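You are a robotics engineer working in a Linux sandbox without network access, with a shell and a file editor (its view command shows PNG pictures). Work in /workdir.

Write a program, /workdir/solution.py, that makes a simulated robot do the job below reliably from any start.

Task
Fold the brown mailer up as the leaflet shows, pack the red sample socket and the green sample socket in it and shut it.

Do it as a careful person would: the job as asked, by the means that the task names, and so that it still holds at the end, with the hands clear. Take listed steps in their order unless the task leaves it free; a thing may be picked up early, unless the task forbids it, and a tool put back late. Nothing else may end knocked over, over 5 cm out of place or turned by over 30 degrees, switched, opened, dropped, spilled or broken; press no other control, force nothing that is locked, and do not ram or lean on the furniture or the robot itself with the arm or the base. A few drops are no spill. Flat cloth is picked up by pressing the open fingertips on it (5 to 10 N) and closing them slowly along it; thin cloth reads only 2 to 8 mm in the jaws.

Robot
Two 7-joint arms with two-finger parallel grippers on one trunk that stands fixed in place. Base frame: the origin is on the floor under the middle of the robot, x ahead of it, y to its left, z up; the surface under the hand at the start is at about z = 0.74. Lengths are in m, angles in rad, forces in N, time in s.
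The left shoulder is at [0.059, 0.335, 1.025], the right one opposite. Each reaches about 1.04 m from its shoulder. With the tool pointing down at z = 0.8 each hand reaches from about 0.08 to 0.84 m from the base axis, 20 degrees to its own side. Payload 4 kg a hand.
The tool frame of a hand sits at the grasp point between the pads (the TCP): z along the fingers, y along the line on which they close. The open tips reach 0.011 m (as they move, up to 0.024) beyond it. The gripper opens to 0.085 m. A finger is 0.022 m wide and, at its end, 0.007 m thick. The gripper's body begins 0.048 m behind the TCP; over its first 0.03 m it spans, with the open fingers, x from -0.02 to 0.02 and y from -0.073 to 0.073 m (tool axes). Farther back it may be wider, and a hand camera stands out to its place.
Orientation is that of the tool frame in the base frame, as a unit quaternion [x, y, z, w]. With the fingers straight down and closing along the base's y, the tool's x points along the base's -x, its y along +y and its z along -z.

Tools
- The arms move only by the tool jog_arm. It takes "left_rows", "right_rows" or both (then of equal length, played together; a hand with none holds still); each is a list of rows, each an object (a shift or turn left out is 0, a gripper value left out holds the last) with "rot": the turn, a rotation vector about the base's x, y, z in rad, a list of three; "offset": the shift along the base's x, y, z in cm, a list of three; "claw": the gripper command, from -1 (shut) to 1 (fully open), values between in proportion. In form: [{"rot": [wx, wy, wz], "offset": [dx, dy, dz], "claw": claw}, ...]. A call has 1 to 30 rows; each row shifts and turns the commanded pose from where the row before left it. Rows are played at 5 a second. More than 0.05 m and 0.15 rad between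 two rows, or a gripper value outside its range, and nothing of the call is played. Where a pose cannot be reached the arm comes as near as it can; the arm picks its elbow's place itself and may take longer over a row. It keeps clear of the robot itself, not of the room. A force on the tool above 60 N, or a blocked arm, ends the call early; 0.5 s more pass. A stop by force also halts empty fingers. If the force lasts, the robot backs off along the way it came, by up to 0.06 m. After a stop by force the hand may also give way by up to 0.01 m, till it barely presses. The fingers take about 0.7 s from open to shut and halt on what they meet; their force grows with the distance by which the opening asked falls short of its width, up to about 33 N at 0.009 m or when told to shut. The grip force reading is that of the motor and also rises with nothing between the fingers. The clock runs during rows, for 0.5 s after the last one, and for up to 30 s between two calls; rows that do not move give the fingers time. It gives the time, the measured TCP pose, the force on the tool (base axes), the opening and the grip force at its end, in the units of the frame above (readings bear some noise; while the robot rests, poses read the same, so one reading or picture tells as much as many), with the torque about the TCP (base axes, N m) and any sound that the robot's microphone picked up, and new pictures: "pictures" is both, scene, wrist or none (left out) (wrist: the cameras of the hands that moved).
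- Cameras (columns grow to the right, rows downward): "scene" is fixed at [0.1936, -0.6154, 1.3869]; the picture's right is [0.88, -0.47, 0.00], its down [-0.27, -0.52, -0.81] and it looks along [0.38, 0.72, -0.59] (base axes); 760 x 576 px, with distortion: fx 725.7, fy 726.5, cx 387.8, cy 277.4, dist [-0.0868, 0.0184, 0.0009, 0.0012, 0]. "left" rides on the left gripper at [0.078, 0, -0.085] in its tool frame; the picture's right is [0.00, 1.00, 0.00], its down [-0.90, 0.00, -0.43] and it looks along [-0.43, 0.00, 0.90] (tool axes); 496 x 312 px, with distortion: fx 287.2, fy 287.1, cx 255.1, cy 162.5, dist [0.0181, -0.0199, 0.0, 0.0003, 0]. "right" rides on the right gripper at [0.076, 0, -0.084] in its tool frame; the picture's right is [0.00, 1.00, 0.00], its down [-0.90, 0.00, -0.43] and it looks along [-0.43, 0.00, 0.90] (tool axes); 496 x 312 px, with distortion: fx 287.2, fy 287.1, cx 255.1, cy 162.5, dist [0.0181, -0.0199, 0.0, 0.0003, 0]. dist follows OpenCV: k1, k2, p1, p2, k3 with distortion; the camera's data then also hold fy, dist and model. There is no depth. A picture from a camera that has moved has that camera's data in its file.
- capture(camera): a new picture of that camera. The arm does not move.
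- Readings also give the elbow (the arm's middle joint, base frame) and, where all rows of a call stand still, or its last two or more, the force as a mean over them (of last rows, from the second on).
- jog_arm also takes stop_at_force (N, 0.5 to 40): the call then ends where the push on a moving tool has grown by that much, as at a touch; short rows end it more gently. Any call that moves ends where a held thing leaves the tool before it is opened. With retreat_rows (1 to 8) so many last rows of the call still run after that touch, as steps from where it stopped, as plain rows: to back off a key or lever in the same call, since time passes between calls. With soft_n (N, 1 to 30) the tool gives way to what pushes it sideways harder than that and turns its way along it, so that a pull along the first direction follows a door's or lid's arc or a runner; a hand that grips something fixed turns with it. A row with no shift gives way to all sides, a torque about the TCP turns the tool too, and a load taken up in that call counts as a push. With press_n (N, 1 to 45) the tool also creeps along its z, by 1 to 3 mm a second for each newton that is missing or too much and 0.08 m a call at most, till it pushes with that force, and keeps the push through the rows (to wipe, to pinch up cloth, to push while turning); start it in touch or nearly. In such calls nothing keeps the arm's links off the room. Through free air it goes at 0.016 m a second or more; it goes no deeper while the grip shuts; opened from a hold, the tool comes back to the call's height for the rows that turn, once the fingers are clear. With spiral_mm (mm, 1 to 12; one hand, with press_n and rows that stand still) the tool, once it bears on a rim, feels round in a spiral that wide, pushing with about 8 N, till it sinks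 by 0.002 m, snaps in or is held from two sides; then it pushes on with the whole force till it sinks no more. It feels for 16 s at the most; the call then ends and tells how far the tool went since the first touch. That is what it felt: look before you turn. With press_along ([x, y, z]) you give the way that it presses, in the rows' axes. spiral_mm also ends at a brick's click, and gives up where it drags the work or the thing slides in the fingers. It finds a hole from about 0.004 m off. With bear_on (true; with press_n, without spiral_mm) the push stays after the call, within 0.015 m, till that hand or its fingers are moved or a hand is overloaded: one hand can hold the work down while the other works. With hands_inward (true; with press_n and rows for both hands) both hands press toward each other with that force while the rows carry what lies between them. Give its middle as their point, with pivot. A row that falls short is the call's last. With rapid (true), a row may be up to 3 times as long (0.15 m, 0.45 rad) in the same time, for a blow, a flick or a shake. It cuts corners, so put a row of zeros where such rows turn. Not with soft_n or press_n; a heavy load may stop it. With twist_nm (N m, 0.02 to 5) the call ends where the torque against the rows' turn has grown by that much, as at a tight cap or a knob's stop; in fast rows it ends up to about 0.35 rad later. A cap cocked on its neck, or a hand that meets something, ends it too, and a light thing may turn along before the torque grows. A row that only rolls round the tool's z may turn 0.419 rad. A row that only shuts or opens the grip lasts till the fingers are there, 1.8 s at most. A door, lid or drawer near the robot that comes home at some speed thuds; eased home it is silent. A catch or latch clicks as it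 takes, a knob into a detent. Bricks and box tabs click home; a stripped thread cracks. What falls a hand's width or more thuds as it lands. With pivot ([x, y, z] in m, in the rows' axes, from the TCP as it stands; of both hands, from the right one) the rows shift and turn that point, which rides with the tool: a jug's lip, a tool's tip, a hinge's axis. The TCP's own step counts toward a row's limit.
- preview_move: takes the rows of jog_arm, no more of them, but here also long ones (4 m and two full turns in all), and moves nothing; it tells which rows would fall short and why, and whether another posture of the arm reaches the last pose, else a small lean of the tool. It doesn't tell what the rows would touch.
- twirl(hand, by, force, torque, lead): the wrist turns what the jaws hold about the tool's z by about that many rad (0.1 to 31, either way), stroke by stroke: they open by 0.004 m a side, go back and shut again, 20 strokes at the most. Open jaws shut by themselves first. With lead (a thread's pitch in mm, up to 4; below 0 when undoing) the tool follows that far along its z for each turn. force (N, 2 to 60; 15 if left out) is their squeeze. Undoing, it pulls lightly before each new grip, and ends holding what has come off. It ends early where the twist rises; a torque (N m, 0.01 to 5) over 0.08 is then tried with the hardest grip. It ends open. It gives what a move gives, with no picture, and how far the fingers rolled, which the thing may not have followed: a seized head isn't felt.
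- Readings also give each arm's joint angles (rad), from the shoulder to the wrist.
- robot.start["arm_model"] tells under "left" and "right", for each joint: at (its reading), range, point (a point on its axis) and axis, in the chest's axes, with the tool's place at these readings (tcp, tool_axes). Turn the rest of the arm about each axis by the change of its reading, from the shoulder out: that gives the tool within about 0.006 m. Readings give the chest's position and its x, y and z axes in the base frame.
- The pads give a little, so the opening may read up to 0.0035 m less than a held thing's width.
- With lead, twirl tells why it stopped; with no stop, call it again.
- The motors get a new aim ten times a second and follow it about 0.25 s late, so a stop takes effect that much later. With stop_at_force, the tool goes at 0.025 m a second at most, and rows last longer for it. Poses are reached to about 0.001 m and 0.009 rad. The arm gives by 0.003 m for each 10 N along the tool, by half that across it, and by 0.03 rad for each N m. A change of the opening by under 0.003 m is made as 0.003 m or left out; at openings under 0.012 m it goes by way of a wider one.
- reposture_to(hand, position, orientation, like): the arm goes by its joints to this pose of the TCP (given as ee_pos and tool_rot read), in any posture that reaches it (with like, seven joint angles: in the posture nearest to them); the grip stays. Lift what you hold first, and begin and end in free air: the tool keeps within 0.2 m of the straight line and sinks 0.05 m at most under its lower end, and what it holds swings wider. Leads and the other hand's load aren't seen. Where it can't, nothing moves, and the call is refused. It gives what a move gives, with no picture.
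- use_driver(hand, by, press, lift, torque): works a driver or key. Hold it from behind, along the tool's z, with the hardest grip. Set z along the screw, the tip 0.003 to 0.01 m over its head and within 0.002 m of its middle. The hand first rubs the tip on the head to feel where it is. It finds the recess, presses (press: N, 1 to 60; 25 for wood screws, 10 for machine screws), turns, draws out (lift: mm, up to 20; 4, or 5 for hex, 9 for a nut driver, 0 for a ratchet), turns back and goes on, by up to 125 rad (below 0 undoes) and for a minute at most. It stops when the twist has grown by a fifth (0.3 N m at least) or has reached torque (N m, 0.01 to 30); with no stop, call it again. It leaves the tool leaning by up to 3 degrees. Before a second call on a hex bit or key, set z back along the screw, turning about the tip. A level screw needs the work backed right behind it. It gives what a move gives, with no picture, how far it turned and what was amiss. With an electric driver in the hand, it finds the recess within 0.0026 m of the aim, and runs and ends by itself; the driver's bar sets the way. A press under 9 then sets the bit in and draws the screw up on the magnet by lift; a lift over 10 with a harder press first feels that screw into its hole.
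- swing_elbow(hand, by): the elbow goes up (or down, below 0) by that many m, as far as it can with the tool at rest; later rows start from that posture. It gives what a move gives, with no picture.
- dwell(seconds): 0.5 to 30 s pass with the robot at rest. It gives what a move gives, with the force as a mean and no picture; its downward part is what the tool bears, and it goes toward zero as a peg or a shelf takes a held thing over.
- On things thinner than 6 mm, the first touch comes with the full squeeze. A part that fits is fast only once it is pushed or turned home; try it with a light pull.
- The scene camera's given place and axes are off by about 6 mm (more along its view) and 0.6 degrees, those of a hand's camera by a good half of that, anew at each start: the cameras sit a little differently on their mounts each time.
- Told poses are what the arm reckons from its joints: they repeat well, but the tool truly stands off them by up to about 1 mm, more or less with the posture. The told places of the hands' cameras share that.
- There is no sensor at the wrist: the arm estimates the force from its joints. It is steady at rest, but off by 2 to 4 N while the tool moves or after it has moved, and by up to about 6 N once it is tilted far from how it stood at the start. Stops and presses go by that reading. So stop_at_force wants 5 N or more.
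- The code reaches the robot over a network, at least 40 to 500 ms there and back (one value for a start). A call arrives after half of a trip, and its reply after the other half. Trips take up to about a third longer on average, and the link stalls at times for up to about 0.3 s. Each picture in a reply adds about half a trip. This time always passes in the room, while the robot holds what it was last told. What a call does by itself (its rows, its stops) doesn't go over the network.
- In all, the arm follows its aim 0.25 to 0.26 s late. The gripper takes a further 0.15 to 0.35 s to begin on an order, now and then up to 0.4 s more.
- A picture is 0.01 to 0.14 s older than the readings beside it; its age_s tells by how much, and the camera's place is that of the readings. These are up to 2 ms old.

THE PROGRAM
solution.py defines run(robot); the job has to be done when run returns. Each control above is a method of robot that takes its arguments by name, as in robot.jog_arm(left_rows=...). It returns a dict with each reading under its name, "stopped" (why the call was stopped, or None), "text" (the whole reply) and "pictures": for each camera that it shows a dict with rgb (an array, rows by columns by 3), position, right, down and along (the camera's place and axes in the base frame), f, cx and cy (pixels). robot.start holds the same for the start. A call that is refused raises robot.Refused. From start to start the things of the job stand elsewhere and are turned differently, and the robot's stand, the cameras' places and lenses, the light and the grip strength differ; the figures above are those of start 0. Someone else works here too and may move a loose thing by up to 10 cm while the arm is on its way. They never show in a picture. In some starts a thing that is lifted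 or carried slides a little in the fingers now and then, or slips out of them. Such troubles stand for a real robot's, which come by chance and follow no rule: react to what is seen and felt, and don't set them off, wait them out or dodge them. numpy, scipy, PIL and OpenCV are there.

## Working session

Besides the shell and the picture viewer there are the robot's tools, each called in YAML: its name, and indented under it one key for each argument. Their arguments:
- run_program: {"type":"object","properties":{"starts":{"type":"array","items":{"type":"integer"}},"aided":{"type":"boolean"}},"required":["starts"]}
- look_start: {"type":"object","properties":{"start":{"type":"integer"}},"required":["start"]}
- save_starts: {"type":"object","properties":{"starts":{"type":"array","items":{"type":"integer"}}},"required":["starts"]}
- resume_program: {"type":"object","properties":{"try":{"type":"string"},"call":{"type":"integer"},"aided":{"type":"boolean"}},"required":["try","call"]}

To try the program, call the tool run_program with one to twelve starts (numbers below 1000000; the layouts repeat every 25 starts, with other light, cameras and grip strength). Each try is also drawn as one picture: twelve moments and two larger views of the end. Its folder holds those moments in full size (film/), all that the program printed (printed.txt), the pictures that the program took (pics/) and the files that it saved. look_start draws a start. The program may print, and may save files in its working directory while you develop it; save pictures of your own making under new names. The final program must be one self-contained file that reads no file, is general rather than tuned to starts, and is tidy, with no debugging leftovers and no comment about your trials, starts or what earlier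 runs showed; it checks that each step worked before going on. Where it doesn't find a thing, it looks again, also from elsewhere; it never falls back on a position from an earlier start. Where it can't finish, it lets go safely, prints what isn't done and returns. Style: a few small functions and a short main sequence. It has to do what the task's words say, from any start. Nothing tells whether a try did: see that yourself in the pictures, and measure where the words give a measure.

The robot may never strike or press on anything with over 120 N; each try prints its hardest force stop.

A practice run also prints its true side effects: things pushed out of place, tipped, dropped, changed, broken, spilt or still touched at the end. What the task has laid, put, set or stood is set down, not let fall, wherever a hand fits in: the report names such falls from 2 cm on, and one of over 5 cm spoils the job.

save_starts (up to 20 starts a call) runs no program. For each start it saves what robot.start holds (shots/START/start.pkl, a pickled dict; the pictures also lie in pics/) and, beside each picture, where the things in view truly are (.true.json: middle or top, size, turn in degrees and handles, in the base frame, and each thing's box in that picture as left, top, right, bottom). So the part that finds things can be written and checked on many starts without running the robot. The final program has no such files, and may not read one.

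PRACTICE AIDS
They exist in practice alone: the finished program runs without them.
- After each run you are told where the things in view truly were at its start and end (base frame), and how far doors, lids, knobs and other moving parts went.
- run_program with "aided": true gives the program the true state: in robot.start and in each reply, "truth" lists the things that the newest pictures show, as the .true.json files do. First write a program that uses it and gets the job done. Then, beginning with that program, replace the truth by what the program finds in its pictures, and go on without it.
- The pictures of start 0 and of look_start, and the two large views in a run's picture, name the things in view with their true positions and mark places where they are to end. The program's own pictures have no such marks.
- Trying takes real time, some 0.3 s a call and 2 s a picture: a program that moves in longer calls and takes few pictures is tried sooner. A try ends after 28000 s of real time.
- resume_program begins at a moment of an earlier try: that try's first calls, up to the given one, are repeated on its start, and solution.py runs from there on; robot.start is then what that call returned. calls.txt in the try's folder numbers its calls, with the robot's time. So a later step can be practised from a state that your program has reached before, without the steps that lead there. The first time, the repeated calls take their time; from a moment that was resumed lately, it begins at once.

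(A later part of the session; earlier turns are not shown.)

```bash
cd /workdir && cat dev/pack.py dev/main.py dev/dbg.py dev/dev.py dev/e.py dev/mk.sh dev/sum.sh dev/seg.sh dev/sheet.py
```

```text
# ---------------------------------------------------------------- packing

COLOURS = ("red", "green")
SLOT_Y = 36.0
GRIP_Z, HOVER_Z, CARRY_Z, LOOK_Z = 30.0, 72.0, 125.0, 200.0


def grip_pose(hands, side, socket, crosswise):
    """The way to take a socket, across its width or else its length, that keeps the hand's camera clear of the lid."""
    x, y, _ = hands.local(np.r_[socket[:2], TABLE], side)
    turn = (side * (socket[2] - hands.yaw) + 90 * crosswise + 190) % 180 - 190

    def cost(pose):
        camera = pose[:2] + 105 * np.array([cos(pose[3]), sin(pose[3])])
        room = np.linalg.norm(np.maximum(np.abs(camera - [70, 0]) - [25, 142], 0))
        strain = np.linalg.norm(hands.within_reach(side, pose) - pose)
        return max(0, 55 - room) + strain + abs(pose[3] - hands.tip(side)[3]) / 15

    return min((np.r_[x, y, GRIP_Z + 8 * crosswise, t, 8 * cos(t), 8 * sin(t), 70] for t in (turn, turn + 180) if t < 135), key=cost)


def straddle_socket(hands, eyes, side, colour):
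    """Comes down over a socket in stages and looks again at each, until it stands between the fingers.

    Tells whether it had to come crosswise, because something beside the socket was in the way."""
    pose, height, crosswise = np.r_[hands.local(eyes.find_socket(colour), side), -165, 0, 0, OPEN], LOOK_Z, False
    for _ in range(12):
        hands.move({side: [at(z=max(hands.tip(side)[2], height)), at(*pose[:2], height, *pose[3:]), at()]})
        socket = eyes.sight(side, colour)
        if socket is None and height == LOOK_Z:
            break
        if socket is None:
            height = LOOK_Z
            continue
        aim, pose = pose, grip_pose(hands, side, socket, crosswise)
        if height == LOOK_Z or np.linalg.norm((pose - aim)[:4]) > 15:
            height = CARRY_Z
        elif height == CARRY_Z:
            height = HOVER_Z
        else:
            blocked = hands.move({side: [at(*pose[:2], HOVER_Z - 5, *pose[3:]), at(*pose), at()]}, stop_at_force=8)
            stayed = eyes.still_there(side, colour, socket)
            if stayed and not blocked:
                return crosswise
            height, crosswise = LOOK_Z, stayed != crosswise
    raise Failed(f"the fingers did not get round the {colour} socket")


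def holding(hands, side):
    return 44 < hands.opening(side) < 60


def carry(hands, side, path, **options):
    """Moves a socket and makes sure that it is still in the fingers."""
    touched = hands.move({side: path}, **options)
    if not holding(hands, side):
        raise Failed("the socket is not in the fingers")
    return touched


def pack_socket(hands, eyes, colour, slot):
    """Sets a socket down in the box's left or right half, or beside the box to take it anew if it would not fit."""
    side = LEFT if hands.local(eyes.find_socket(colour))[1] > 0 else RIGHT
    crosswise = straddle_socket(hands, eyes, side, colour)
    x, y, _, turn, lean_x, lean_y, _ = hands.tip(side)
    lean = max(lean_x * cos(turn) + lean_y * sin(turn), 4)
    beside = at(-5, 215, step=30)
    hands.grip(side, 36)
    try:
        carry(hands, side, [at(z=45, step=10), at(z=CARRY_Z, step=30)])
        if x > 50 or y > 85:
            carry(hands, side, [at(y=max(y, 215), step=30), beside])
        if not crosswise:
            carry(hands, side, [at(turn=-180, lean_x=-lean, lean_y=0), at(0, side * slot * SLOT_Y, step=30), at(z=110)])
        if crosswise or carry(hands, side, [at(z=GRIP_Z + 22)], stop_at_force=10):
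            carry(hands, side, [at(z=CARRY_Z, step=20), beside])
    finally:
        if holding(hands, side):
            hands.move({side: [at(z=GRIP_Z - 12, step=4)]}, stop_at_force=8)
            hands.grip(side, hands.opening(side) + 10)
    hands.move({side: [at(z=CARRY_Z, step=20)]})


# ---------------------------------------------------------------- the job


def attempt(hands, eyes, step, expected, done=None):
    """Takes a step and looks at the result, up to four times. step is told how often it has been tried."""
    for tried in range(4):
        hands.heard = ""
        try:
            step(tried)
        except Failed as trouble:
            print("A step broke off:", trouble)
            hands.back_off()
        folded = eyes.check(expected)
        if done() if done else folded:
            return
    raise Failed("four tries did not do it")


def farther_hand(hands, x, y):
    return max(NAME, key=lambda side: hands.span(side, x, y))


def find_things(hands, eyes):
    hands.ready()
    eyes.find_mailer()


def fold_front(hands, eyes):
    side = farther_hand(hands, -134, 25)
    too_near = 205 - hands.to_base(side, [-123, 25, 0, 0, 0, 0, 0])[0][0]
    if too_near > 5:
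        attempt(hands, eyes, lambda tried: nudge(hands, -side, too_near), {})
    attempt(hands, eyes, lambda tried: fold_front_wall(hands, side, 2 * tried), {"front": 78})


def fold_back(hands, eyes):
    sockets = [eyes.find_socket(colour) for colour in COLOURS]

    def crowded(side):
        return any(np.linalg.norm(hands.local(socket, side)[:2] - [230, 106]) < 75 for socket in sockets)

    side = min(NAME, key=lambda side: (crowded(side), hands.span(side, 225, 106)))
    attempt(hands, eyes, lambda tried: raise_back_wall(hands, side, 2 * tried), {"back": 42})
    attempt(hands, eyes, lambda tried: crease_back_wall(hands, side), {"back": 78})


def fold_all_ears(hands, eyes):
    place = best_place(hands, [eyes.find_socket(colour) for colour in COLOURS])
    if place != (*hands.origin[:2], hands.yaw):
        attempt(hands, eyes, lambda tried: slide_box(hands, farther_hand(hands, -54, 10), *place), {})
    for side in NAME:
        attempt(hands, eyes, lambda tried: fold_ears(hands, side), {("front ear", side): 84, ("back ear", side): 84})


def fold_sides(hands, eyes):
    for side in (RIGHT, LEFT):
        attempt(hands, eyes, lambda tried: raise_side_wall(hands, side, 2 * tried), {("outer", side): 39})
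    for side, lock in ((LEFT, lock_first_side), (RIGHT, lock_second_side)):
        upright = ["front", "back"] + [(name, side) for name in ("outer", "top", "inner", "front ear", "back ear")]
        attempt(hands, eyes, lambda tried: lock(hands, side, eyes.angles), dict.fromkeys(upright, 88))


def pack_sockets(hands, eyes):
    slot = LEFT if hands.local(eyes.find_socket("red"))[1] > hands.local(eyes.find_socket("green"))[1] else RIGHT
    for colour, slot in zip(COLOURS, (slot, -slot)):
        attempt(hands, eyes, lambda tried: pack_socket(hands, eyes, colour, slot), {},
                lambda: np.all(np.abs(hands.local(eyes.find_socket(colour), slot)[:2] - [0, SLOT_Y]) < [22, 16]))


def shut_mailer(hands, eyes):
    x, y, _ = hands.origin
    if abs(hands.yaw) > 8 or x < 410 or abs(y) > 100:
        place = max(x, 420), np.clip(y, -95, 95), 0
        attempt(hands, eyes, lambda tried: slide_box(hands, farther_hand(hands, -54, 10), *place), {})
    attempt(hands, eyes, lambda tried: fold_flap(hands, LEFT if hands.origin[1] < 0 else RIGHT), {"flap": 46})
    for side in NAME:
        attempt(hands, eyes, lambda tried: fold_wing(hands, side), {("wing", side): 95})
    shut_lid(hands, RIGHT)
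    if not eyes.check({"lid": 91, "flap": 88}) or eyes.angles["lid"] < 84:
        raise Failed("the lid is not down")


STAGES = {"finding the mailer": find_things, "the front wall": fold_front, "the back wall": fold_back,
          "the ears": fold_all_ears, "the side walls": fold_sides, "packing the sockets": pack_sockets,
          "shutting the lid": shut_mailer}


# ---- development only ----
import pickle
np.set_printoptions(suppress=True, precision=1, linewidth=200)
LOG = open('log.txt', 'w'); KEEP = []; FILM = []; NCALL = [0]; VIEW = [(200, 30)]
def say(*a): print(*a, file=LOG, flush=True)
def truth(h, name):
    for t in h.state.get('truth', []):
        if t['name'] == name: return t
def true_frame(h):
    t = truth(h, 'brown mailer')
    if t: h.origin[:2] = np.array(t['centre'][:2]) * 1000; h.yaw = (t['yaw'] + 180) % 180 - 90
def short(n): return n.replace('left ', 'L').replace('right ', 'R').replace(' wall', '').replace('lid wing','wing').replace('front ear','fe').replace('back ear','be').replace('tuck ','').replace(' ', '')
def show(h, tag, sides=(), snap=False):
    t = f"#{NCALL[0]} {tag} t={h.state['clock']:.0f}"
    for s in sides:
        t += f" {NAME[s][0]}({','.join('%.0f' % v for v in h.tip(s)[:3])}) F({','.join('%.0f' % v for v in h.force(s))})"
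        if 'sim' not in globals(): t += ' j%.0f,%.0f' % tuple(np.degrees(h.state[NAME[s] + '_joint angles'][5:]))
        if abs(h.opening(s) - h.gap[s]) > 2: t += f" o{h.opening(s):.1f}"
    for x in sorted(h.state.get('truth', []), key=lambda x: x['name']):
        n = x['name']
        if n == 'brown mailer':
            d = spin(-h.yaw).apply(np.array(x['centre']) * 1000 - h.origin)
            t += f" M({d[0]:.0f},{d[1]:.0f},{d[2]:.0f}|{(x['yaw'] + 180 - h.yaw) % 180 - 90:.0f},{x['tilt']})"
        elif n.startswith('brown mailer') and 'now' in x and abs(x['now'] - LAST.get(n, 0)) > 1.9:
            t += f" {short(n[13:])}={x['now']:.0f}"; LAST[n] = x['now']
    extra = [l for l in h.state['text'].split('\n') if l and not l.startswith(('clock', 'stops so far', 'left_', 'right_', 'chest', 'left joints', 'right joints'))]
    t += ' ' + ' | '.join(extra)[:200]
    if 'sim' in globals():
        t += ' ' + h.robot.contacts()
        if snap: FILM.append(h.robot.draw(*VIEW[0])); cv2.putText(FILM[-1], tag, (4, 16), 0, .5, (0, 0, 255), 1)
    say(t)
LAST = {}
_move, _wait, _note = Hands.move, Hands.wait, Hands.note
def note(h, reply):
    NCALL[0] += 1; _note(h, reply)

def move(h, paths, **k):
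    import sys; f = sys._getframe(1)
    try: return _move(h, paths, **k)
    finally: show(h, f'{f.f_code.co_name[5:13]}', paths, True)
def wait(h, s): _wait(h, s); show(h, 'wait')
Hands.move, Hands.wait, Hands.note = move, wait, note


# ---- development only (perception logging) ----
ANG = {}; DATA = []; SHOTS = []
TN = {'front': 'front wall', 'back': 'back wall', 'lid': 'lid', 'flap': 'tuck flap'}
for sd in NAME:
    for k, n in (('front ear', 'front ear'), ('back ear', 'back ear'), ('wing', 'lid wing'), ('outer', 'outer wall'), ('top', 'wall top'), ('inner', 'inner wall')): TN[k, sd] = NAME[sd] + ' ' + n
class Spy:
    def __init__(s, robot): s.r = robot; s.start = robot.start; s.Refused = robot.Refused
    def __getattr__(s, k): return getattr(s.r, k)
    def capture(s, camera):
        out = s.r.capture(camera=camera); NCALL[0] += 1; s.last = out
        for t in out.get('truth', []):
            if t['name'].startswith('brown mailer ') and 'now' in t: ANG[t['name'][13:]] = t['now']
            if 'sample socket' in t['name'] or t['name'] == 'brown mailer': ANG[t['name']] = t
        return out
_view, _survey, _check, _sight, _still, _find, _fm = Eyes.view, Eyes.survey, Eyes.check, Eyes.sight, Eyes.still_there, Eyes.find_socket, Eyes.find_mailer
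def view(e, side):
    v = _view(e, side); h = e.hands
    SHOTS.append((side, h.tip(side)[3], h.robot.last['pictures'][NAME[side]], h.measured(side), h.opening(side))); return v
def survey(e):
    ANG.clear(); return _survey(e)
def keep(e, tag, n, **k):
    h = e.hands; m = ANG.get('brown mailer')
    o, yaw = (np.array(m['centre']) * 1000, (m['yaw'] + 180) % 180 - 90) if m else (h.origin.copy(), h.yaw)
    DATA.append(dict(tag=tag, call=NCALL[0], views=SHOTS[-n:], angles=dict(ANG), origin=o, yaw=yaw, state=(h.origin.copy(), h.yaw, dict(e.angles), dict(e.mounts), dict(h.heading)), **k))
    return o, yaw, m
def tell(e, tag, n, exp={}):
    h = e.hands; o, yaw, m = keep(e, tag, n, expected=exp); t = ''
    for k, a in e.angles.items():
        tr = ANG.get(TN[k])
        if k in exp and (len(exp) < 4 or abs(a - exp[k]) > 5) or tr is not None and abs(tr - a) > 7: t += f" {short(TN[k])}={a:.0f}/{'?' if tr is None else round(tr)}"
    mis = Fit(Mailer(), e.views[:4], card, e.mounts).misfit(np.r_[h.origin[:2], h.yaw, list(e.angles.values())])
    say(f"LOOK #{NCALL[0]} {tag} ({h.origin[0]:.0f},{h.origin[1]:.0f},{h.yaw:.0f})" + (' e(%.0f,%.0f,%.1f)' % (*(h.origin - o)[:2], h.yaw - yaw) if m else '') + (f' mis{mis:.3f}' if mis > .004 else '') + t)
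    say('  truth', ' '.join(f'{short(k)}={v:.0f}' for k, v in sorted(ANG.items()) if not isinstance(v, dict) and abs(v) > 3))
def check(e, exp):
    ok = _check(e, exp); tell(e, STEP[0] + ('' if ok else ' NOT'), 4, exp); return ok
def find_mailer(e):
    _fm(e); tell(e, 'flat', 8); say('  mounts', e.mounts)
def serr(c, w):
    t = ANG.get(c + ' sample socket')
    if w is None or not t: return f'{w}'
    a = t['yaw'] + 90; d = spin(-a).apply(np.r_[w[:2] - np.array(t['centre'][:2]) * 1000, 0]) - [6.5, 0, 0]
    return f"({w[0]:.0f},{w[1]:.0f}) e({d[0]:.1f},{d[1]:.1f}" + (f",{(w[2] - a + 180) % 360 - 180:.0f})" if abs(w[2]) < 600 else ')') + (f" tilt{t['tilt']}" if t['tilt'] else '')
def sight(e, side, c):
    ANG.pop(c + ' sample socket', None); w = _sight(e, side, c); keep(e, 'socket ' + c, 1); say(f'SIGHT #{NCALL[0]}', c, 'z%.0f' % e.hands.tip(side)[2], serr(c, w)); return w
def still(e, side, c, w):
    ok = _still(e, side, c, w); keep(e, 'between ' + c, 1, socket=w)
    say('SIGHT still', ok, '%.2f' % Fit(Socket(), [View(side, SHOTS[-1][2], *SHOTS[-1][3], SHOTS[-1][4])], tint(c), e.mounts).misfit(w), serr(c, w)); return ok
def find(e, c):
    n = len(SHOTS); w = _find(e, c)
    if len(SHOTS) > n: keep(e, 'scan ' + c, len(SHOTS) - n)
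    say('  find', c, len(SHOTS) - n, serr(c, w)); return w
Eyes.view, Eyes.survey, Eyes.check, Eyes.sight, Eyes.still_there, Eyes.find_socket, Eyes.find_mailer = view, survey, check, sight, still, find, find_mailer
STEP = ['']
def named(f):
    def g(*a, **k):
        STEP[0] = f.__name__.replace('fold_', '').replace('_side', '').replace('_wall', '') + (' ' + a[2] if f.__name__ == 'pack_socket' else ' ' + 'RL'[a[1] > 0])
        try: return f(*a, **k)
        except Failed as x: say('STOPPED', STEP[0], x); raise
    return g
for n in 'nudge fold_front_wall raise_back_wall crease_back_wall slide_box fold_ears raise_side_wall lock_first_side lock_second_side pack_socket fold_flap fold_wing shut_lid'.split(): globals()[n] = named(globals()[n])
_grip = Hands.grip
def grip(h, side, gap):
    o = _grip(h, side, gap); show(h, 'grip%.0f' % gap, [side]); return o
Hands.grip = grip
def restore(h, e, st, call):
    h.origin, h.yaw, e.angles, e.mounts, h.heading = np.array(st[0]), st[1], st[2], {k: np.array(v) for k, v in st[3].items()}, st[4]; NCALL[0] = call
def snap(h, *cams):
    for c in cams: h.robot.capture(camera=c)
    say('   ', ' '.join(f'{short(k)}={v:.0f}' for k, v in sorted(ANG.items()) if not isinstance(v, dict) and abs(v) > 3)); ANG.clear()
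def slow(h, side, path, *cams):
    for w in path:
        h.move({side: [w]}); snap(h, *cams)
def exp(h, e):
    s = LEFT
    hold_floor(h, -s); roll_side_wall(h, s, e.angles); snap(h, 'left', 'right')
    h.move({s: [finger(1, 100, 48, 40, 64, 8)]}); square_walls(h, -s); snap(h, 'left', 'right')
    slow(h, s, [finger(1, *row, 8) for row in ((97, 44, 30, 58), (97, 40, 28, 44), (97, 35, 19, 37), (97, 29, 13, 35))], 'left', 'right')
#!/bin/bash
# mk.sh 'statements' [RUN CALL] -> solution.py (development build); RUN CALL restores the state saved at that call
cd /workdir
R=""
if [ -n "$2" ]; then R=$(python3 -c "
import pickle
d=[d for d in pickle.load(open('runs/$2/data.pkl','rb')) if d['call']<=$3][-1]; s=d['state']
print('restore(h,e,',([float(v) for v in s[0]],float(s[1]),{k:float(v) for k,v in s[2].items()},{k:v.tolist() for k,v in s[3].items()},{k:float(v) for k,v in s[4].items()}),',$3)')"); fi
{ cat dev/core.py dev/eyes.py dev/steps.py dev/pack.py dev/main.py dev/dbg.py dev/dev.py dev/e.py; cat <<F
def stages(h,e,a=0,b=9):
    for f in list(STAGES.values())[a:b]: f(h,e)
def run(robot):
    h=Hands(Spy(robot)); e=Eyes(h)
    $R
    try: exec('''$1''',dict(globals(),h=h,e=e)); say('DONE t=%.0f'%h.state['clock'])
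    except (Failed,robot.Refused) as x: say('FAILED',x)
    except Exception:
        import traceback; say('FAILED',traceback.format_exc())
    finally: pickle.dump(DATA,open('data.pkl','wb'))
F
} > solution.py
python3 -m py_compile solution.py
#!/bin/bash
# summary of all starts of a run: sum.sh [run] [pattern]
n=$(ls -d /workdir/runs/* | tail -1 | sed 's/.*runs\///; s/_.*//'); n=${1:-$n}
for d in /workdir/runs/${n}_*; do echo "== $(basename $d)"; grep -E "${2:-^(LOOK|STOPPED|FAILED|DONE|SIGHT|NOTE)|out of reach|stopped|heard}" $d/log.txt | sed 's/approached as far as the arm can//; s/^LOOK //' | cut -c1-${3:-200}; done
#!/bin/bash
# seg.sh RUN_startS FROM TO [width]: log lines of calls FROM..TO
awk -v a=$2 -v b=$3 '/^#[0-9]+/{n=substr($1,2)+0} /^LOOK #/{n=substr($2,2)+0} n>=a && n<=b' /workdir/runs/$1/log.txt | grep -v '^  ' | sed 's/ t=[0-9]*//; s/ M(-\?[0-2],-\?[0-2],[12]|-\?[01],0)//; s/the force on the tool passed its limit at//; s/(the readings are.*//; s/(the held thing.*//' | cut -c1-${4:-170}
import sys,glob,pickle,cv2,numpy as np
# sheet.py [run] cams cols scale [from:to]
run=sys.argv[1]; run=sorted(glob.glob('runs/*'))[int(run)] if run.startswith('-') else glob.glob(f'runs/{int(run):03d}_*')[0]
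cams=sys.argv[2].split(','); cols=int(sys.argv[3]); sc=float(sys.argv[4])
fs=[f for f in sorted(glob.glob(run+'/pics/*.png')) if any(f.endswith('_'+c+'.png') for c in cams) and '/000_' not in f]
if len(sys.argv)>5: fs=eval('fs['+sys.argv[5]+']') if ':' in sys.argv[5] else [fs[int(i)] for i in sys.argv[5].split(',')]
ims=[]
for f in fs:
    im=cv2.imread(f); H=int(312*sc); W=int(496*sc)
    k=min(H/im.shape[0],W/im.shape[1]); im=cv2.resize(im,None,fx=k,fy=k,interpolation=cv2.INTER_AREA if k<1 else cv2.INTER_CUBIC)
    o=np.zeros((H,W,3),np.uint8); o[:im.shape[0],:im.shape[1]]=im[:H,:W]
    cv2.putText(o,f.split('/')[-1][:-4],(4,16),0,0.5,(0,0,255),2); ims.append(o)
while len(ims)%cols: ims.append(ims[0]*0)
cv2.imwrite('v/a.png',np.vstack([np.hstack(ims[i:i+cols]) for i in range(0,len(ims),cols)]))
print(run,len(fs))
```

```bash
cd /workdir && cat dev/sim.py dev/loc.py dev/x.py dev/kin.py
```

```text
"""Local replica: floating compliant grippers + creased mailer. Emulates the robot API (no pictures)."""
import numpy as np, mujoco, cv2
from scipy.spatial.transform import Rotation as Rot
Z=0.740
class Refused(Exception): pass
def prism(name,pts,t=1.5):
    return f'<mesh name="{name}" vertex="'+' '.join(f'{x/1e3} {y/1e3} {z/1e3}' for x,y in pts for z in(-t,t))+'"/>'
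def rect(x0,x1,y0,y1): return [(x0,y0),(x1,y0),(x1,y1),(x0,y1)]
P={}  # name: parent, hinge point, axis, outline, hinge length
P['front wall']=('base',(-54,0),(0,1,0),rect(-123,-54,-90,90),180)
P['back wall']=('base',(54,0),(0,-1,0),rect(54,123,-90,90),180)
P['lid']=('back wall',(123,0),(0,-1,0),rect(123,228,-82,82),164)
P['tuck flap']=('lid',(228,0),(0,-1,0),[(228,-77.5),(270,-77.5),(284,-71.6),(290,-57.5),(290,57.5),(284,71.6),(270,77.5),(228,77.5)],155)
for n,s in(('left',1),('right',-1)):
    for e,k in(('front',-1),('back',1)):
        P[f'{n} {e} ear']=(e+' wall',(k*90,s*90),(s,0,0),[(k*x,s*y) for x,y in[(57.5,90),(120.5,90),(119,114),(105,139.5),(57.5,139.5)]],63)
    P[n+' lid wing']=('lid',(175,s*82),(s,0,0),[(x,s*y) for x,y in[(126,82),(127,91),(137,114),(152,132),(170,142),(200,142),(221,83)]],95)
    P[n+' outer wall']=('base',(0,s*93.3),(s,0,0),rect(-55,55,s*93.3,s*162.3),108)
    P[n+' wall top']=(n+' outer wall',(0,s*162.3),(s,0,0),rect(-51,51,s*162.3,s*169.1),102)
    P[n+' inner wall']=(n+' wall top',(0,s*169.1),(s,0,0),rect(-49,49,s*169.1,s*236.5),98)
def hand(h,col):
    g=lambda n,t,size,pos,extra='':f'<geom name="{h}.{n}" class="hand" type="{t}" size="{size}" pos="{pos}" {extra}/>'
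    x=f'<body name="{h}" gravcomp="1"><freejoint name="{h}"/><inertial pos="0 0 0" mass="1.5" diaginertia=".01 .01 .01"/><site name="{h}"/>'
    x+='<body gravcomp="1">'+g('palm','box','.0195 .035 .03','0 0 -.078')+g('cyl','cylinder','.0375 .03','0 0 -.125')+g('wrist','cylinder','.046 .1','0 0 -.25',f'rgba="{col}"')
    x+=g('box','box','.011 .015 .0185','-.044 0 -.1015')+g('cam','box','.018 .018 .0165','.08 0 -.1015')+g('camarm','box','.02 .012 .006','.05 0 -.112')+g('kcam','box','.0225 .046 .011','.0575 0 -.149',f'rgba="{col}"')+'</body>'
    for k,q in(('a','1 0 0 0'),('b','0 0 0 1')):
        J=lambda n:f'<joint name="{h}{k}{n}" axis="1 0 0" armature=".002" damping=".02"/>'
        x+=f'<body quat="{q}"><body pos="0 .0132 -.0775" gravcomp="1">{J(0)}'+g(k+'link','box','.0195 .005 .031','0 .0185 .022','euler="-40 0 0"')
        x+=f'<body pos="0 .037 .044" gravcomp="1">{J(1)}'+g(k+'pad','box','.011 .0033 .01875','0 -.0044 .02577','friction="0.9" priority="1" rgba=".1 .1 .1 1"')+g(k+'plate','box','.011 .0032 .018','0 .002 .0205')+g(k+'knuckle','box','.014 .0135 .0075','0 .008 -.003')+'</body></body>'
        x+=f'<body pos="0 .0306 -.0835" gravcomp="1">{J(2)}'+g(k+'driver','box','.0195 .02 .006','0 .016 -.002')+f'<body pos="0 .0315 -.0036" gravcomp="1">{J(3)}'+g(k+'coupler','box','.0195 .006 .026','0 .003 .022','euler="-7 0 0"')+'</body></body></body>'
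    x+=f'</body><body name="{h}T" mocap="true"><site name="{h}T"/></body>'
    eq=''.join(f'<joint joint1="{h}{k}{n}" joint2="{h}a0" polycoef="0 {c} 0 0 0" solref=".003 1" solimp=".99 .999 .001"/>' for k,n,c in[('a',1,-1),('a',2,1),('a',3,0),('b',0,1),('b',1,-1),('b',2,1),('b',3,0)])
    act=''.join(f'<position site="{h}" refsite="{h}T" gear="{" ".join("1" if j==i else "0" for j in range(6))}" kp="{kp}"/>' for i,kp in enumerate((1700,1700,3000,33,33,33)))
    act+=f'<position joint="{h}a0" kp="40" forcerange="-3.6 3.6"/>'
    return x,eq,act
def q_of(w): return np.arctan2(37,44)-np.arcsin(np.clip((w*500+7.7-13.2)/57.49,-1,1))
def w_of(q): return (13.2+57.49*np.sin(np.arctan2(37,44)-q)-7.7)/500
class Robot:
    Refused=Refused
    def __init__(s,c=(0.39,0.028),yaw=0,socks=((137,225,20),(221,-252,-55)),mu=0.5,msock=0.12,stiff=1.0,angles=None):
        s.stiff=stiff
        mesh=prism('base',rect(-54,54,-93.3,93.3))
        def body(n,o):
            nonlocal mesh
            x=''
            for k,(par,p,ax,out,L) in P.items():
                if par!=n: continue
                mesh+=prism(k,[(a-p[0],b-p[1]) for a,b in out])
                x+=f'<body name="{k}" pos="{(p[0]-o[0])/1e3} {(p[1]-o[1])/1e3} 0"><joint name="{k}" axis="{ax[0]} {ax[1]} 0" range="-100 178" stiffness="1" damping=".004" armature="2e-5"/><geom name="{k}" class="card" mesh="{k}"/>{body(k,p)}</body>'
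            return x
        b=body('base',(0,0)); hs=[hand('left','.9 .9 1 1'),hand('right','1 .9 .9 1')]
        Rm=Rot.from_euler('z',yaw,degrees=True); sk=''
        for n,(x,y,a),col in zip(('red','green'),socks,('1 0 0 1','0 .6 0 1')):
            p=Rm.apply([x/1e3,y/1e3,0])+[c[0],c[1],Z+.0282+(0.003 if abs(x)<50 and abs(y)<80 else 0)]
            sk+=f'<body name="{n}" pos="{p[0]} {p[1]} {p[2]}" euler="0 0 {a+yaw}"><freejoint/><geom name="{n}" type="box" size=".025 .025 .028" rgba="{col}" mass="{msock}"/><geom name="{n}g" type="box" size=".007 .008 .008" pos=".032 0 -.01" mass=".001"/></body>'
        p=Rm.apply([0,0,0])+[c[0],c[1],Z+.0015]
        xml=f'''<mujoco><option timestep="0.001" integrator="implicitfast" cone="elliptic" impratio="10"/>
<default><geom friction="{mu}" solref=".004 1" solimp=".99 .998 .001"/><default class="card"><geom type="mesh" density="170" rgba=".75 .58 .38 1"/></default>
<default class="hand"><geom contype="2" conaffinity="1" mass=".02" rgba=".3 .3 .3 1"/></default></default><asset>{mesh}</asset>
<worldbody><geom name="table" type="plane" size="2 2 .1" pos="0 0 {Z}" rgba=".8 .8 .72 1"/>
<body name="base" pos="{p[0]} {p[1]} {p[2]}" euler="0 0 {yaw}"><freejoint/><geom name="base" class="card" mesh="base"/>{b}</body>{sk}{hs[0][0]}{hs[1][0]}</worldbody>
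<contact>{"".join(f'<exclude body1="{n} outer wall" body2="{n} inner wall"/>' for n in("left","right"))}
{"".join(f'<exclude body1="{n} {a}" body2="{b}"/>' for n in("left","right") for a,b in(("outer wall","front wall"),("outer wall","back wall"),("inner wall","base"),("lid wing","back wall")))}</contact>
<equality>{hs[0][1]}{hs[1][1]}</equality><actuator>{hs[0][2]}{hs[1][2]}</actuator></mujoco>'''
        s.m=m=mujoco.MjModel.from_xml_string(xml); s.d=d=mujoco.MjData(m)
        s.hq=np.array([m.joint(k).qposadr[0] for k in P]); s.hj=np.array([m.joint(k).id for k in P]); s.L=np.array([v[4] for k,v in P.items()])/180*stiff
        s.mx=np.full(len(P),13.0); s.rest=np.zeros(len(P)); s.lat={}
        s.cmd={}; s.claw={}; s.bear={}; s.ix={'left':0,'right':1}
        for h,y in(('left',.24),('right',-.2)):
            s.cmd[h]=[np.array([.45,y,1.05]),Rot.from_quat([0,1,0,0])]; s.claw[h]=.085
            a=m.joint(h).qposadr[0]; d.qpos[a:a+7]=[.45,y,1.05,0,0,1,0]; v=m.joint(h).dofadr[0]; m.dof_damping[v:v+3]=90; m.dof_damping[v+3:v+6]=1
        s.aim={h:list(s.cmd[h]) for h in s.cmd}; s.w={h:.085 for h in s.cmd}
        for k,(a,mx) in (angles or {}).items():
            i=list(P).index(k); d.qpos[s.hq[i]]=np.radians(a); s.mx[i]=mx; s.rest[i]=.59*mx
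        s.names=[m.geom(i).name for i in range(m.ngeom)]
        s.hg={h:[i for i,n in enumerate(s.names) if n.startswith(h+'.')] for h in s.cmd}
        s.other=[i for i,n in enumerate(s.names) if '.' not in n]
        s.near={}; s.hit={}; s.sound=''; s.film=[]; s.n=0
        for _ in range(20): s.tick()
        s.start=s.reply(None)
    def creases(s,dt):
        a=np.degrees(s.d.qpos[s.hq]); s.mx=np.maximum(s.mx,a)
        r0=.565*(s.mx-13); M=np.interp(s.mx,[13,25,90,140],[.33,.33,.24,.23])*s.L; rng=s.mx-r0
        s.rest=np.maximum(s.rest,a-rng)
        s.rest+=np.where(a>18,np.maximum(.59*a-s.rest,0)*dt/2.,0)*np.clip((a-13)/40,0,1)
        s.rest=np.minimum(s.rest,a+rng*1.0)
        s.m.jnt_stiffness[s.hj]=M/np.radians(rng); s.m.qpos_spring[s.hq]=np.radians(s.rest)
        K=list(P)
        for n in('left','right'):
            i=[K.index(n+k) for k in(' outer wall',' wall top',' inner wall')]
            if n not in s.lat:
                b=s.d.body('base'); w=s.d.body(n+' inner wall'); sg=1 if n=='left' else -1
                t=b.xmat.reshape(3,3).T@(w.xpos+w.xmat.reshape(3,3)@[0,sg*.0674,0]-b.xpos)
                if .0852<sg*t[1]<.092 and t[2]<.0035 and a[i].sum()>200: s.lat[n]=1; s.sound+=' A click.'
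            if n in s.lat:
                s.m.jnt_stiffness[s.hj[i]]=8; s.m.qpos_spring[s.hq[i]]=np.pi/2
    def tick(s):
        for h,i in s.ix.items():
            s.d.mocap_pos[i]=s.aim[h][0]; s.d.mocap_quat[i]=s.aim[h][1].as_quat()[[3,0,1,2]]
            s.w[h]+=np.clip(s.claw[h]-s.w[h],-.0012,.0012); s.d.ctrl[7*i+6]=q_of(s.w[h])+(.03 if s.w[h]<1e-4 else 0) if s.w[h]>1e-4 else q_of(0)
        s.creases(.01); mujoco.mj_step(s.m,s.d,10); s.n+=1
        if s.n%10==0: s.clear()
    def clear(s):
        m,d=s.m,s.d; f=np.zeros(6)
        for i,c in enumerate(d.contact):
            a,b=s.names[c.geom1],s.names[c.geom2]
            if '.' in b: a,b=b,a
            if '.' in a:
                mujoco.mj_contactForce(m,d,i,f); k=(a,b); s.hit[k]=max(s.hit.get(k,0),f[0])
        X=d.geom_xpos; rb=m.geom_rbound
        for A,B,lim in((s.hg['left']+s.hg['right'],s.other,.008),(s.hg['left'],s.hg['right'],.03)):
            D=np.linalg.norm(X[A][:,None]-X[B][None],axis=2)-rb[A][:,None]-rb[B][None]
            if B is s.other: D[:,0]=X[A][:,2]-Z-rb[A]
            for i,j in zip(*np.nonzero(D<lim)):
                a,b=s.names[A[i]],s.names[B[j]]
                if B is s.other and a.endswith(('pad','plate')): continue
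                x=mujoco.mj_geomDistance(m,d,A[i],B[j],lim,None)
                if x<lim:
                    if x==0: continue
                    k=(a,b) if B is s.other else('left','right')
                    if B is not s.other and x<s.near.get(k,1): s.pair=a[5:]+'/'+b[6:]
                    s.near[k]=min(s.near.get(k,1),x)
    def pose(s,h):
        b=s.d.body(h); return b.xpos.copy(),Rot.from_quat(b.xquat[[1,2,3,0]])
    def force(s,h):
        v=s.m.joint(h).dofadr[0]; return s.d.qfrc_constraint[v:v+3].copy()
    def angle(s,k): return float(np.degrees(s.d.joint(k).qpos[0]))
    def truth(s):
        out=[]
        for k,n,off in(('base','brown mailer',-90),('red','red sample socket',-90),('green','green sample socket',-90)):
            p,R=s.pose(k); M=R.as_matrix()
            out.append(dict(name=n,centre=list(p),yaw=np.degrees(np.arctan2(M[1,0],M[0,0]))+off,tilt=round(np.degrees(np.arccos(np.clip(M[2,2],-1,1))))))
        return out+[dict(name='brown mailer '+k,now=s.angle(k)) for k in P]
    def reply(s,stopped):
        r=dict(stopped=stopped,text=(stopped or '')+s.sound,clock=round(s.d.time,1),truth=s.truth(),pictures={}); s.sound=''
        for h in s.cmd:
            p,R=s.pose(h); r[h+'_ee_pos']=list(p); r[h+'_tool_rot']=list(R.as_quat()); r[h+'_ft_force']=list(s.force(h)); r[h+'_opening']=w_of(s.d.joint(h+'a0').qpos[0])
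            r[h+'_joint angles']=[0,0,0,0,0,0,2.7]
            r[h+'_gripper_force']=abs(s.d.actuator_force[7*s.ix[h]+6])*9
        return r
    def dwell(s,seconds):
        for _ in range(int(seconds*100)): s.tick()
        return s.reply(None)
    def capture(s,camera): return dict(truth=s.truth(),pictures={})
    def jog_arm(s,left_rows=None,right_rows=None,pictures=None,stop_at_force=None,press_n=None,bear_on=False,press_along=None,**kw):
        rows={h:r for h,r in(('left',left_rows),('right',right_rows)) if r}; n=len(next(iter(rows.values()))); assert n<=30 and not kw
        f0={h:s.force(h) for h in rows}; stop=None
        for i in range(n):
            T=20; seg={}
            for h,r in rows.items():
                o=np.array(r[i].get('offset',[0,0,0]))/100; w=np.array(r[i].get('rot',[0,0,0.]))
                if np.linalg.norm(o)>.05 or np.linalg.norm(w)>.15: raise Refused(f'row {o} {w}')
                if 'claw' in r[i]:
                    c=(r[i]['claw']+1)/2*.085
                    if not o.any() and not w.any(): T=max(T,int(abs(c-s.claw[h])/.0012)+25)
                    s.claw[h]=c
                if stop_at_force: T=max(T,int(np.linalg.norm(o)/.00025))
                seg[h]=(o,w)
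            for t in range(T):
                for h,(o,w) in seg.items():
                    s.aim[h]=[s.aim[h][0]+o/T,Rot.from_rotvec(w/T)*s.aim[h][1] if w.any() else s.aim[h][1]]
                    if press_n:
                        u=np.array(press_along,float) if press_along else s.aim[h][1].apply([0,0,1]); s.aim[h][0]=s.aim[h][0]+u*np.clip((press_n+s.force(h)@u)*2e-5,-3e-4,3e-4)
                s.tick()
                for h,(o,w) in seg.items():
                    F=s.force(h)
                    if np.linalg.norm(F)>60: stop='force 60 N'
                    if stop_at_force and o.any() and -(F-f0[h])@o/np.linalg.norm(o)>stop_at_force: stop='touch'
                if stop: break
            if stop:
                for h in rows: s.aim[h]=list(s.pose(h))
                break
        for _ in range(55): s.tick()
        return s.reply(stop)
    def contacts(s):
        sh=lambda n:n.replace('left','L').replace('right','R').replace(' wall','').replace(' ','')
        t=' '.join(f'{sh(a)}>{sh(b)}:{f:.0f}N' for (a,b),f in s.hit.items() if f>.3 and not a.endswith('pad'))
        near={}
        for (a,b),x in s.near.items():
            if s.hit.get((a,b),0)<=.3:
                k=(a.replace('.a','.').replace('.b','.') if not a.endswith('box') else a,b); near[k]=min(near.get(k,1),x)
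        t+=' '+' '.join(f'{sh(a)}~{sh(b)}:{x*1e3:.0f}' for (a,b),x in near.items())
        if ('left','right') in s.near: t+=' '+s.pair
        s.hit={}; s.near={}
        return t.strip()
    def draw(s,az=200,el=30,dist=.75,look=(0.03,0,.07),W=400,H=320,f=700):
        c=s.pose('base')[0]+look; a,e=np.radians([az,el]); u=-np.array([np.cos(a)*np.cos(e),np.sin(a)*np.cos(e),np.sin(e)])
        r=np.cross(u,[0,0,1]); r/=np.linalg.norm(r); dn=np.cross(u,r)
        X,Y=np.meshgrid((np.arange(W)-W/2)/f,(np.arange(H)-H/2)/f); V=u+X[...,None]*r+Y[...,None]*dn; V/=np.linalg.norm(V,axis=2,keepdims=True)
        g=np.zeros(W*H,np.int32); D=np.zeros(W*H); N=np.zeros(W*H*3)
        mujoco.mj_multiRay(s.m,s.d,c-u*dist,V.ravel(),None,True,-1,g,D,N,W*H,10)
        sh=.55+.45*np.abs(N.reshape(-1,3)@np.array([.45,.25,.85])); im=(s.m.geom_rgba[g,:3]*sh[:,None]*255).reshape(H,W,3); g=g.reshape(H,W)
        im[1:][g[1:]!=g[:-1]]*=.5; im[:,1:][g[:,1:]!=g[:,:-1]]*=.5
        return np.clip(im[...,::-1],0,255).astype(np.uint8).copy()
    def state(s): return dict(q=s.d.qpos.copy(),mx=s.mx.copy(),rest=s.rest.copy(),lat=dict(s.lat),aim={h:list(v) for h,v in s.aim.items()},claw=dict(s.claw),w=dict(s.w))
    def restore(s,t):
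        s.d.qpos[:]=t['q']; s.mx=t['mx'].copy(); s.rest=t['rest'].copy(); s.lat=dict(t['lat']); s.aim={h:list(v) for h,v in t['aim'].items()}; s.claw=dict(t['claw']); s.w=dict(t['w'])
        for _ in range(5): s.tick()
        s.start=s.reply(None)
def sheet(ims,cols=4,f='v/a.png'):
    ims=list(ims)
    while len(ims)%cols: ims.append(ims[0]*0)
    cv2.imwrite(f,np.vstack([np.hstack(ims[i:i+cols]) for i in range(0,len(ims),cols)]))
"""loc.py 'python statements' [from_state] [to_state] : runs steps in the replica"""
import sys,os; sys.path.insert(0,'/workdir/dev'); os.chdir('/workdir')
import sim
for f in('core','steps','dbg','x'): exec(open(f'dev/{f}.py').read())
LOG=sys.stdout
kw=eval(os.environ.get('KW','{}')); r=sim.Robot(**kw); h=Hands(r)
if len(sys.argv)>2 and sys.argv[2]!='-':
    st,hd=pickle.load(open(f'/tmp/st_{sys.argv[2]}.pkl','rb')); r.restore(st); h=Hands(r); h.heading=hd
    for s in NAME: h.aim[s]=(r.aim[NAME[s]][0]*1000,r.aim[NAME[s]][1]); h.gap[s]=r.claw[NAME[s]]*1000
    for t in r.truth():
        if 'now' in t: LAST[t['name']]=t['now']
else: h.heading={1:-180,-1:180}
def locate(h): true_frame(h)
def snap(h,*c): pass
locate(h)
try: exec(sys.argv[1])
finally:
    if len(sys.argv)>3: pickle.dump((r.state(),h.heading),open(f'/tmp/st_{sys.argv[3]}.pkl','wb'))
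    if FILM: sim.sheet(eval('FILM'+os.environ.get('SEL','[-12:]')))
class Angles(dict):
    def __missing__(s, k):
        say('UNSEEN', k); return 100
ANG = Angles()
def read_truth(h):
    for t in h.state.get('truth', []):
        if t['name'].startswith('brown mailer ') and 'now' in t: ANG[t['name'][13:]] = t['now']
        if 'sample socket' in t['name']: ANG[t['name']] = t
DATA = []
def look(h, tag, both=True):
    first = {s: 10 if h.tip(s)[3] > -75 else -165 for s in NAME}
    for k in list(ANG):
        if 'socket' not in k: del ANG[k]
    h.move({s: [at(y=max(h.tip(s)[1], 170), z=max(h.tip(s)[2], 130)), at(-10, 160, 230, first[s], 0, 0, OPEN)] for s in NAME})
    got = []
    for k in range(2 if both else 1):
        if k: h.move({s: [at(turn=-155 - first[s])] for s in NAME})
        for s in NAME:
            snap(h, NAME[s]); read_truth(h); true_frame(h)
            if 'sim' not in globals(): got.append((s, h.tip(s)[3], h.state['pictures'][NAME[s]], h.measured(s)))
    DATA.append(dict(tag=tag, views=got, angles=dict(ANG), origin=h.origin.copy(), yaw=h.yaw))
    say('LOOK', tag, h.origin, h.yaw, ' '.join(f'{short(k)}={v:.0f}' for k, v in sorted(ANG.items()) if not isinstance(v, dict) and abs(v) > 3))
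def ensure(h, tag, step, done, tries=3):
    for attempt in range(min(tries, 2)):
        h.heard = ''
        try: step(attempt)
        except Failed as e:
            say('STOPPED', tag, e, h.state['text'][-420:-120].replace('\n', ' | ')); h.back_off()
        look(h, tag)
        if done(): return
        say('RETRY', tag)
    raise Failed(tag)
def true_socket(h, colour):
    t = ANG[colour + ' sample socket']
    p = spin(-h.yaw).apply(np.array(t['centre']) * 1000 - h.origin)
    return p[0], p[1], t['yaw'] + 90 - h.yaw
def pack(h, colour):
    x, y, direction = true_socket(h, colour)
    side = 1 if y > 0 else -1
    for k in range(2):
        turn = (side * direction + 185) % 180 - 185
        h.move({side: [at(x, abs(y), 230 if k == 0 else 130, turn, 8 * cos(turn), 8 * sin(turn), 80), at(z=130)]})
        snap(h, NAME[side]); read_truth(h)
        if 'sim' not in globals(): DATA.append(dict(tag='socket ' + colour, views=[(side, turn, h.state['pictures'][NAME[side]], h.measured(side))], angles=dict(ANG), origin=h.origin.copy(), yaw=h.yaw))
        x, y, direction = true_socket(h, colour)
    h.move({side: [at(z=70), at(z=31, step=15)]})
    h.move({side: [at(gap=38), at(), at()]})
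    h.move({side: [at(z=45, step=10), at(z=125, step=30)]})
    h.move({side: [at(-5, 200, 125, -180, -8, 0, step=30), at(2, 36, step=30), at(z=46, step=20)]})
    h.move({side: [at(z=30, step=5)]}, stop_at_force=8)
    h.move({side: [at(gap=60), at(), at(z=125, step=20)]})
def span(h, side, x, y):
    return np.linalg.norm((h.origin + spin(h.yaw).apply([x, side * y, 0]) - SHOULDER * [1, side, 1])[:2])
def walls(h):
    h.ready(); look(h, 'flat')
    side = max(NAME, key=lambda s: span(h, s, -134, 25))
    short_by = 205 - (h.origin + spin(h.yaw).apply([-123, side * 25, 0]))[0]
    if short_by > 5: nudge(h, -side, short_by); look(h, 'nudged')
    ensure(h, 'front', lambda k: fold_front_wall(h, side, 2 * k), lambda: ANG['front wall'] > 68)
    crowded = lambda s: min(np.hypot(p[0] - 230, s * p[1] - 106) for p in (true_socket(h, c) for c in ('red', 'green'))) < 75
    side = min(NAME, key=lambda s: (crowded(s), span(h, s, 225, 106)))
    ensure(h, 'back1', lambda k: raise_back_wall(h, side, 2 * k), lambda: ANG['back wall'] > 35)
    ensure(h, 'back2', lambda k: crease_back_wall(h, side), lambda: ANG['back wall'] > 68)
def ears(h):
    place = best_place(h, [np.array(ANG[c + ' sample socket']['centre']) * 1000 for c in ('red', 'green')])
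    if place != (*h.origin[:2], h.yaw): slide_box(h, max(NAME, key=lambda s: span(h, s, -54, 10)), *place); look(h, 'placed')
    for s in NAME: ensure(h, 'ears' + NAME[s], lambda k: fold_ears(h, s), lambda: min(ANG[NAME[s] + ' front ear'], ANG[NAME[s] + ' back ear']) > 70)
def sides(h):
    for s in (RIGHT, LEFT): ensure(h, 'raise' + NAME[s], lambda k: raise_side_wall(h, s, 2 * k), lambda: ANG[NAME[s] + ' outer wall'] > 30)
    ensure(h, 'lockL', lambda k: lock_first_side(h, LEFT, 39), lambda: 'click' in h.heard)
    ensure(h, 'lockR', lambda k: lock_second_side(h, RIGHT, 35), lambda: 'click' in h.heard)
def packing(h):
    for c in ('red', 'green'): ensure(h, c, lambda k: pack(h, c), lambda: abs(true_socket(h, c)[1]) < 60 and abs(true_socket(h, c)[0]) < 30)
def shutting(h):
    ensure(h, 'slide', lambda k: slide_box(h, RIGHT, max(h.origin[0], 420), np.clip(h.origin[1], -100, 100), 0), lambda: abs(h.yaw) < 6)
    side = LEFT if h.origin[1] < 0 else RIGHT
    ensure(h, 'flap', lambda k: fold_flap(h, side), lambda: ANG['tuck flap'] > 30)
    for s in NAME: ensure(h, 'wing' + NAME[s], lambda k: fold_wing(h, s), lambda: ANG[NAME[s] + ' lid wing'] > 87)
    ensure(h, 'lid', lambda k: shut_lid(h, RIGHT), lambda: ANG['lid'] > 83, 1)
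"""Arm kinematics from arm_model; margin of a tool pose over the elbow's circle."""
import numpy as np,pickle
from scipy.spatial.transform import Rotation as Rot
S=pickle.load(open('/workdir/shots/0/start.pkl','rb')); AM=S['arm_model']; CH=np.array(S['chest position'])
def rod(a,t):
    K=np.array([[0,-a[2],a[1]],[a[2],0,-a[0]],[-a[1],a[0],0]]); return np.eye(3)+np.sin(t)*K+(1-np.cos(t))*K@K
class Arm:
    def __init__(s,h):
        m=AM[h]; s.at=np.array(m['at']); s.rng=np.array(m['range']); s.pt=np.array(m['point'])+CH; s.ax=np.array(m['axis']); s.ax/=np.linalg.norm(s.ax,axis=1,keepdims=True)
        s.tcp=np.array(m['tcp'])+CH; s.T=np.array(m['tool_axes']).T
    def fk(s,q):
        R=np.eye(3); t=np.zeros(3); pts=[]; axs=[]
        for i in range(7):
            pts.append(R@s.pt[i]+t); axs.append(R@s.ax[i]); Q=rod(axs[-1],q[i]-s.at[i]); R=Q@R; t=Q@(t-pts[-1])+pts[-1]
        return R@s.tcp+t,R@s.T,np.array(pts),np.array(axs)
    def ik(s,p,R,q,n=40):
        q=q.copy(); mid=s.rng.mean(1); half=(s.rng[:,1]-s.rng[:,0])/2
        for _ in range(n):
            t,T,pts,axs=s.fk(q); e=np.r_[p-t,.3*Rot.from_matrix(R@T.T).as_rotvec()]
            J=np.r_[np.cross(axs,t-pts).T,.3*axs.T]; Ji=J.T@np.linalg.inv(J@J.T+1e-4*np.eye(6))
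            u=(q-mid)/half; g=-.15*u**9-.02*(q-s.at)*[1,1,1,0,0,0,0]
            q=np.clip(q+np.clip(Ji@e+(np.eye(7)-np.linalg.pinv(J)@J)@g,-.3,.3),*s.rng.T)
        return q,np.linalg.norm(e),pts
```

```bash
cd /workdir && for s in 128 143 147 138 139; do echo == $s; grep -A1 '^LOOK' runs/039_start$s/log.txt | grep -v '^--' | sed 's/^LOOK //; s/  truth/   T/' | cut -c1-150 | head -20; done
```

```text
== 128
#14 flat (367,206,23) e(-0,-0,0.5)
   T 
#31 front R (370,206,23) e(-0,-1,0.2) front=79/78
   T front=78
#47 raise_back R NOT (370,206,23) e(-0,-0,0.0) back=1/?
   T front=78
#64 raise_back R (369,205,22) e(-0,-0,0.3) back=41/?
   T 
#78 crease_back R (369,205,22) e(-0,-0,0.3) mis0.006 back=76/?
   T lid=5
#92 slide_box R (450,205,11) e(-0,-1,0.2) mis0.010
   T lid=5
#111 ears L NOT (451,206,11) e(0,-0,-0.3) mis0.012 Lfe=91/88 Lbe=62/64
   T Lbe=64 Lfe=88
#130 ears L NOT (452,206,11) e(1,-0,-0.3) mis0.012 Lfe=90/88 Lbe=62/64
   T Lbe=64 Lfe=88
#149 ears L NOT (452,207,11) e(-0,-0,-0.3) mis0.012 Lfe=90/88 Lbe=65/66
   T Lbe=66 Lfe=88
#168 ears L (452,207,11) e(0,-1,-0.2) mis0.012 Lfe=91/88 Lbe=74/76
   T Lbe=76 Lfe=88
== 143
#13 flat (304,87,-11) e(1,-1,0.0)
   T 
#24 nudge L (327,86,-11) e(1,-1,0.3)
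   T 
#40 front R NOT (333,85,-9) e(1,-1,0.5) front=-0/?
   T 
#58 front R (336,84,-8) e(1,-1,0.9) front=79/79
   T front=79
#89 raise_back L (336,85,-8) e(2,-1,0.4) back=41/?
   T 
#103 crease_back L (335,85,-8) e(1,-1,0.4) back=76/?
   T lid=9
#133 slide_box R (362,86,5) e(1,-1,0.3)
   T lid=8
#152 ears L (369,86,2) e(2,-0,0.5) mis0.004 Lfe=89/87 Lbe=73/74
   T Lbe=74 Lfe=87 Lwing=24 lid=6
#169 ears R NOT (369,85,1) e(1,-1,0.4) mis0.004 Rfe=86/81 Rbe=0/-1
   T Lbe=74 Lfe=87 Lwing=24 lid=6 Rfe=81
#187 ears R NOT (370,85,1) e(2,-1,0.3) Rfe=84/81 Rbe=0/-1
   T Lbe=74 Lfe=87 Lwing=24 lid=6 Rfe=81
== 147
#12 flat (337,31,-17) e(1,-0,-0.5)
   T 
#30 front R (340,29,-15) e(-0,0,-0.3) front=79/78
   T front=78
#49 raise_back R (340,29,-16) e(1,1,-0.7) mis0.004 back=40/?
   T 
#63 crease_back R (339,29,-16) e(0,1,-0.7) back=75/?
   T lid=11
#81 slide_box R (418,30,-3) e(1,1,-0.5) mis0.006
   T lid=11
#99 ears L (418,30,-3) e(0,1,-0.4) Lfe=79/80 Lbe=85/86
   T Lbe=86 Lfe=80 lid=10
#106 ears R NOT (418,30,-3) e(0,1,-0.3) Rfe=-1/-1 Rbe=-1/0
   T Lbe=86 Lfe=80 lid=10
#115 ears R NOT (418,30,-3) e(0,1,-0.4) Rfe=-1/-1 Rbe=-1/0
   T Lbe=86 Lfe=80 lid=10
#124 ears R NOT (418,30,-3) e(0,1,-0.4) Rfe=-1/-1 Rbe=-1/0
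   T Lbe=86 Lfe=80 lid=10
#133 ears R NOT (418,30,-3) e(0,1,-0.3) Rfe=-1/-1 Rbe=-1/0
   T Lbe=86 Lfe=80 lid=10
== 138
#12 flat (485,-17,-30) e(1,0,0.3)
   T 
#30 front R (488,-19,-28) e(1,-0,0.6) front=78/77
   T front=77
#47 raise_back R (488,-20,-29) e(1,0,0.2) mis0.006 back=41/?
   T 
#62 crease_back R (488,-20,-29) e(0,-0,0.2) back=76/?
   T lid=11
#76 slide_box R (486,-18,-7) e(1,-0,0.0)
   T lid=10
#94 ears L (487,-19,-7) e(-0,-1,0.5) Lfe=87/85 Lbe=85/82
   T Lbe=82 Lfe=85
#112 ears R (488,-19,-8) e(1,0,0.5) Rfe=83/86 Rbe=82/82
   T Lbe=82 Lfe=85 Rbe=82 Rfe=86
#131 raise R (489,-19,-8) e(1,0,0.3) Router=39/39
   T Lbe=82 Lfe=85 Rbe=82 Rfe=86 Rinner=9 Router=39
#147 raise L (489,-19,-8) e(0,-1,0.3) Louter=39/?
   T Lbe=82 Lfe=85 Linner=9 Rbe=82 Rfe=86 Rinner=8 Router=39
#167 lock_first L NOT (490,-27,-6) e(0,-0,0.7) front=78/? back=74/? Louter=50/? Lwalltop=41/36 Linner=9/12
   T Lbe=83 Lfe=85 Linner=12 Lwalltop=36 Rbe=82 Rfe=86 Rinner=8
== 139
#12 flat (432,63,-29) e(0,1,-0.7)
   T 
#30 front R NOT (434,61,-27) e(0,0,-0.4) front=2/?
   T 
#49 front R (437,60,-26) e(-0,1,-0.1) front=76/76
   T front=76
#68 raise_back R (437,60,-26) e(1,1,-0.4) back=42/?
   T 
#83 crease_back R (437,59,-26) e(1,0,-0.3) back=76/?
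   T lid=8
#101 slide_box R (433,60,-2) e(1,0,-0.1)
   T lid=7
#120 ears L (433,61,-2) e(0,-0,-0.2) Lfe=82/82 Lbe=85/86
   T Lbe=86 Lfe=82 Lwing=4 lid=7
#138 ears R (434,61,-2) e(-0,-0,-0.4) Rfe=83/86 Rbe=80/81
   T Lbe=86 Lfe=82 Lwing=4 Rbe=81 Rfe=86
#156 raise R (434,61,-3) e(0,-0,0.3) Router=40/38 Rinner=2/9
   T Lbe=86 Lfe=82 Lwing=4 Rbe=81 Rfe=86 Rinner=9 Router=38 Rwalltop=4
#172 raise L (435,61,-3) e(1,0,0.2) Louter=39/? Linner=2/10
   T Lbe=86 Lfe=82 Linner=10 Lwing=4 Rbe=80 Rfe=86 Rinner=9 Rwalltop=4
```

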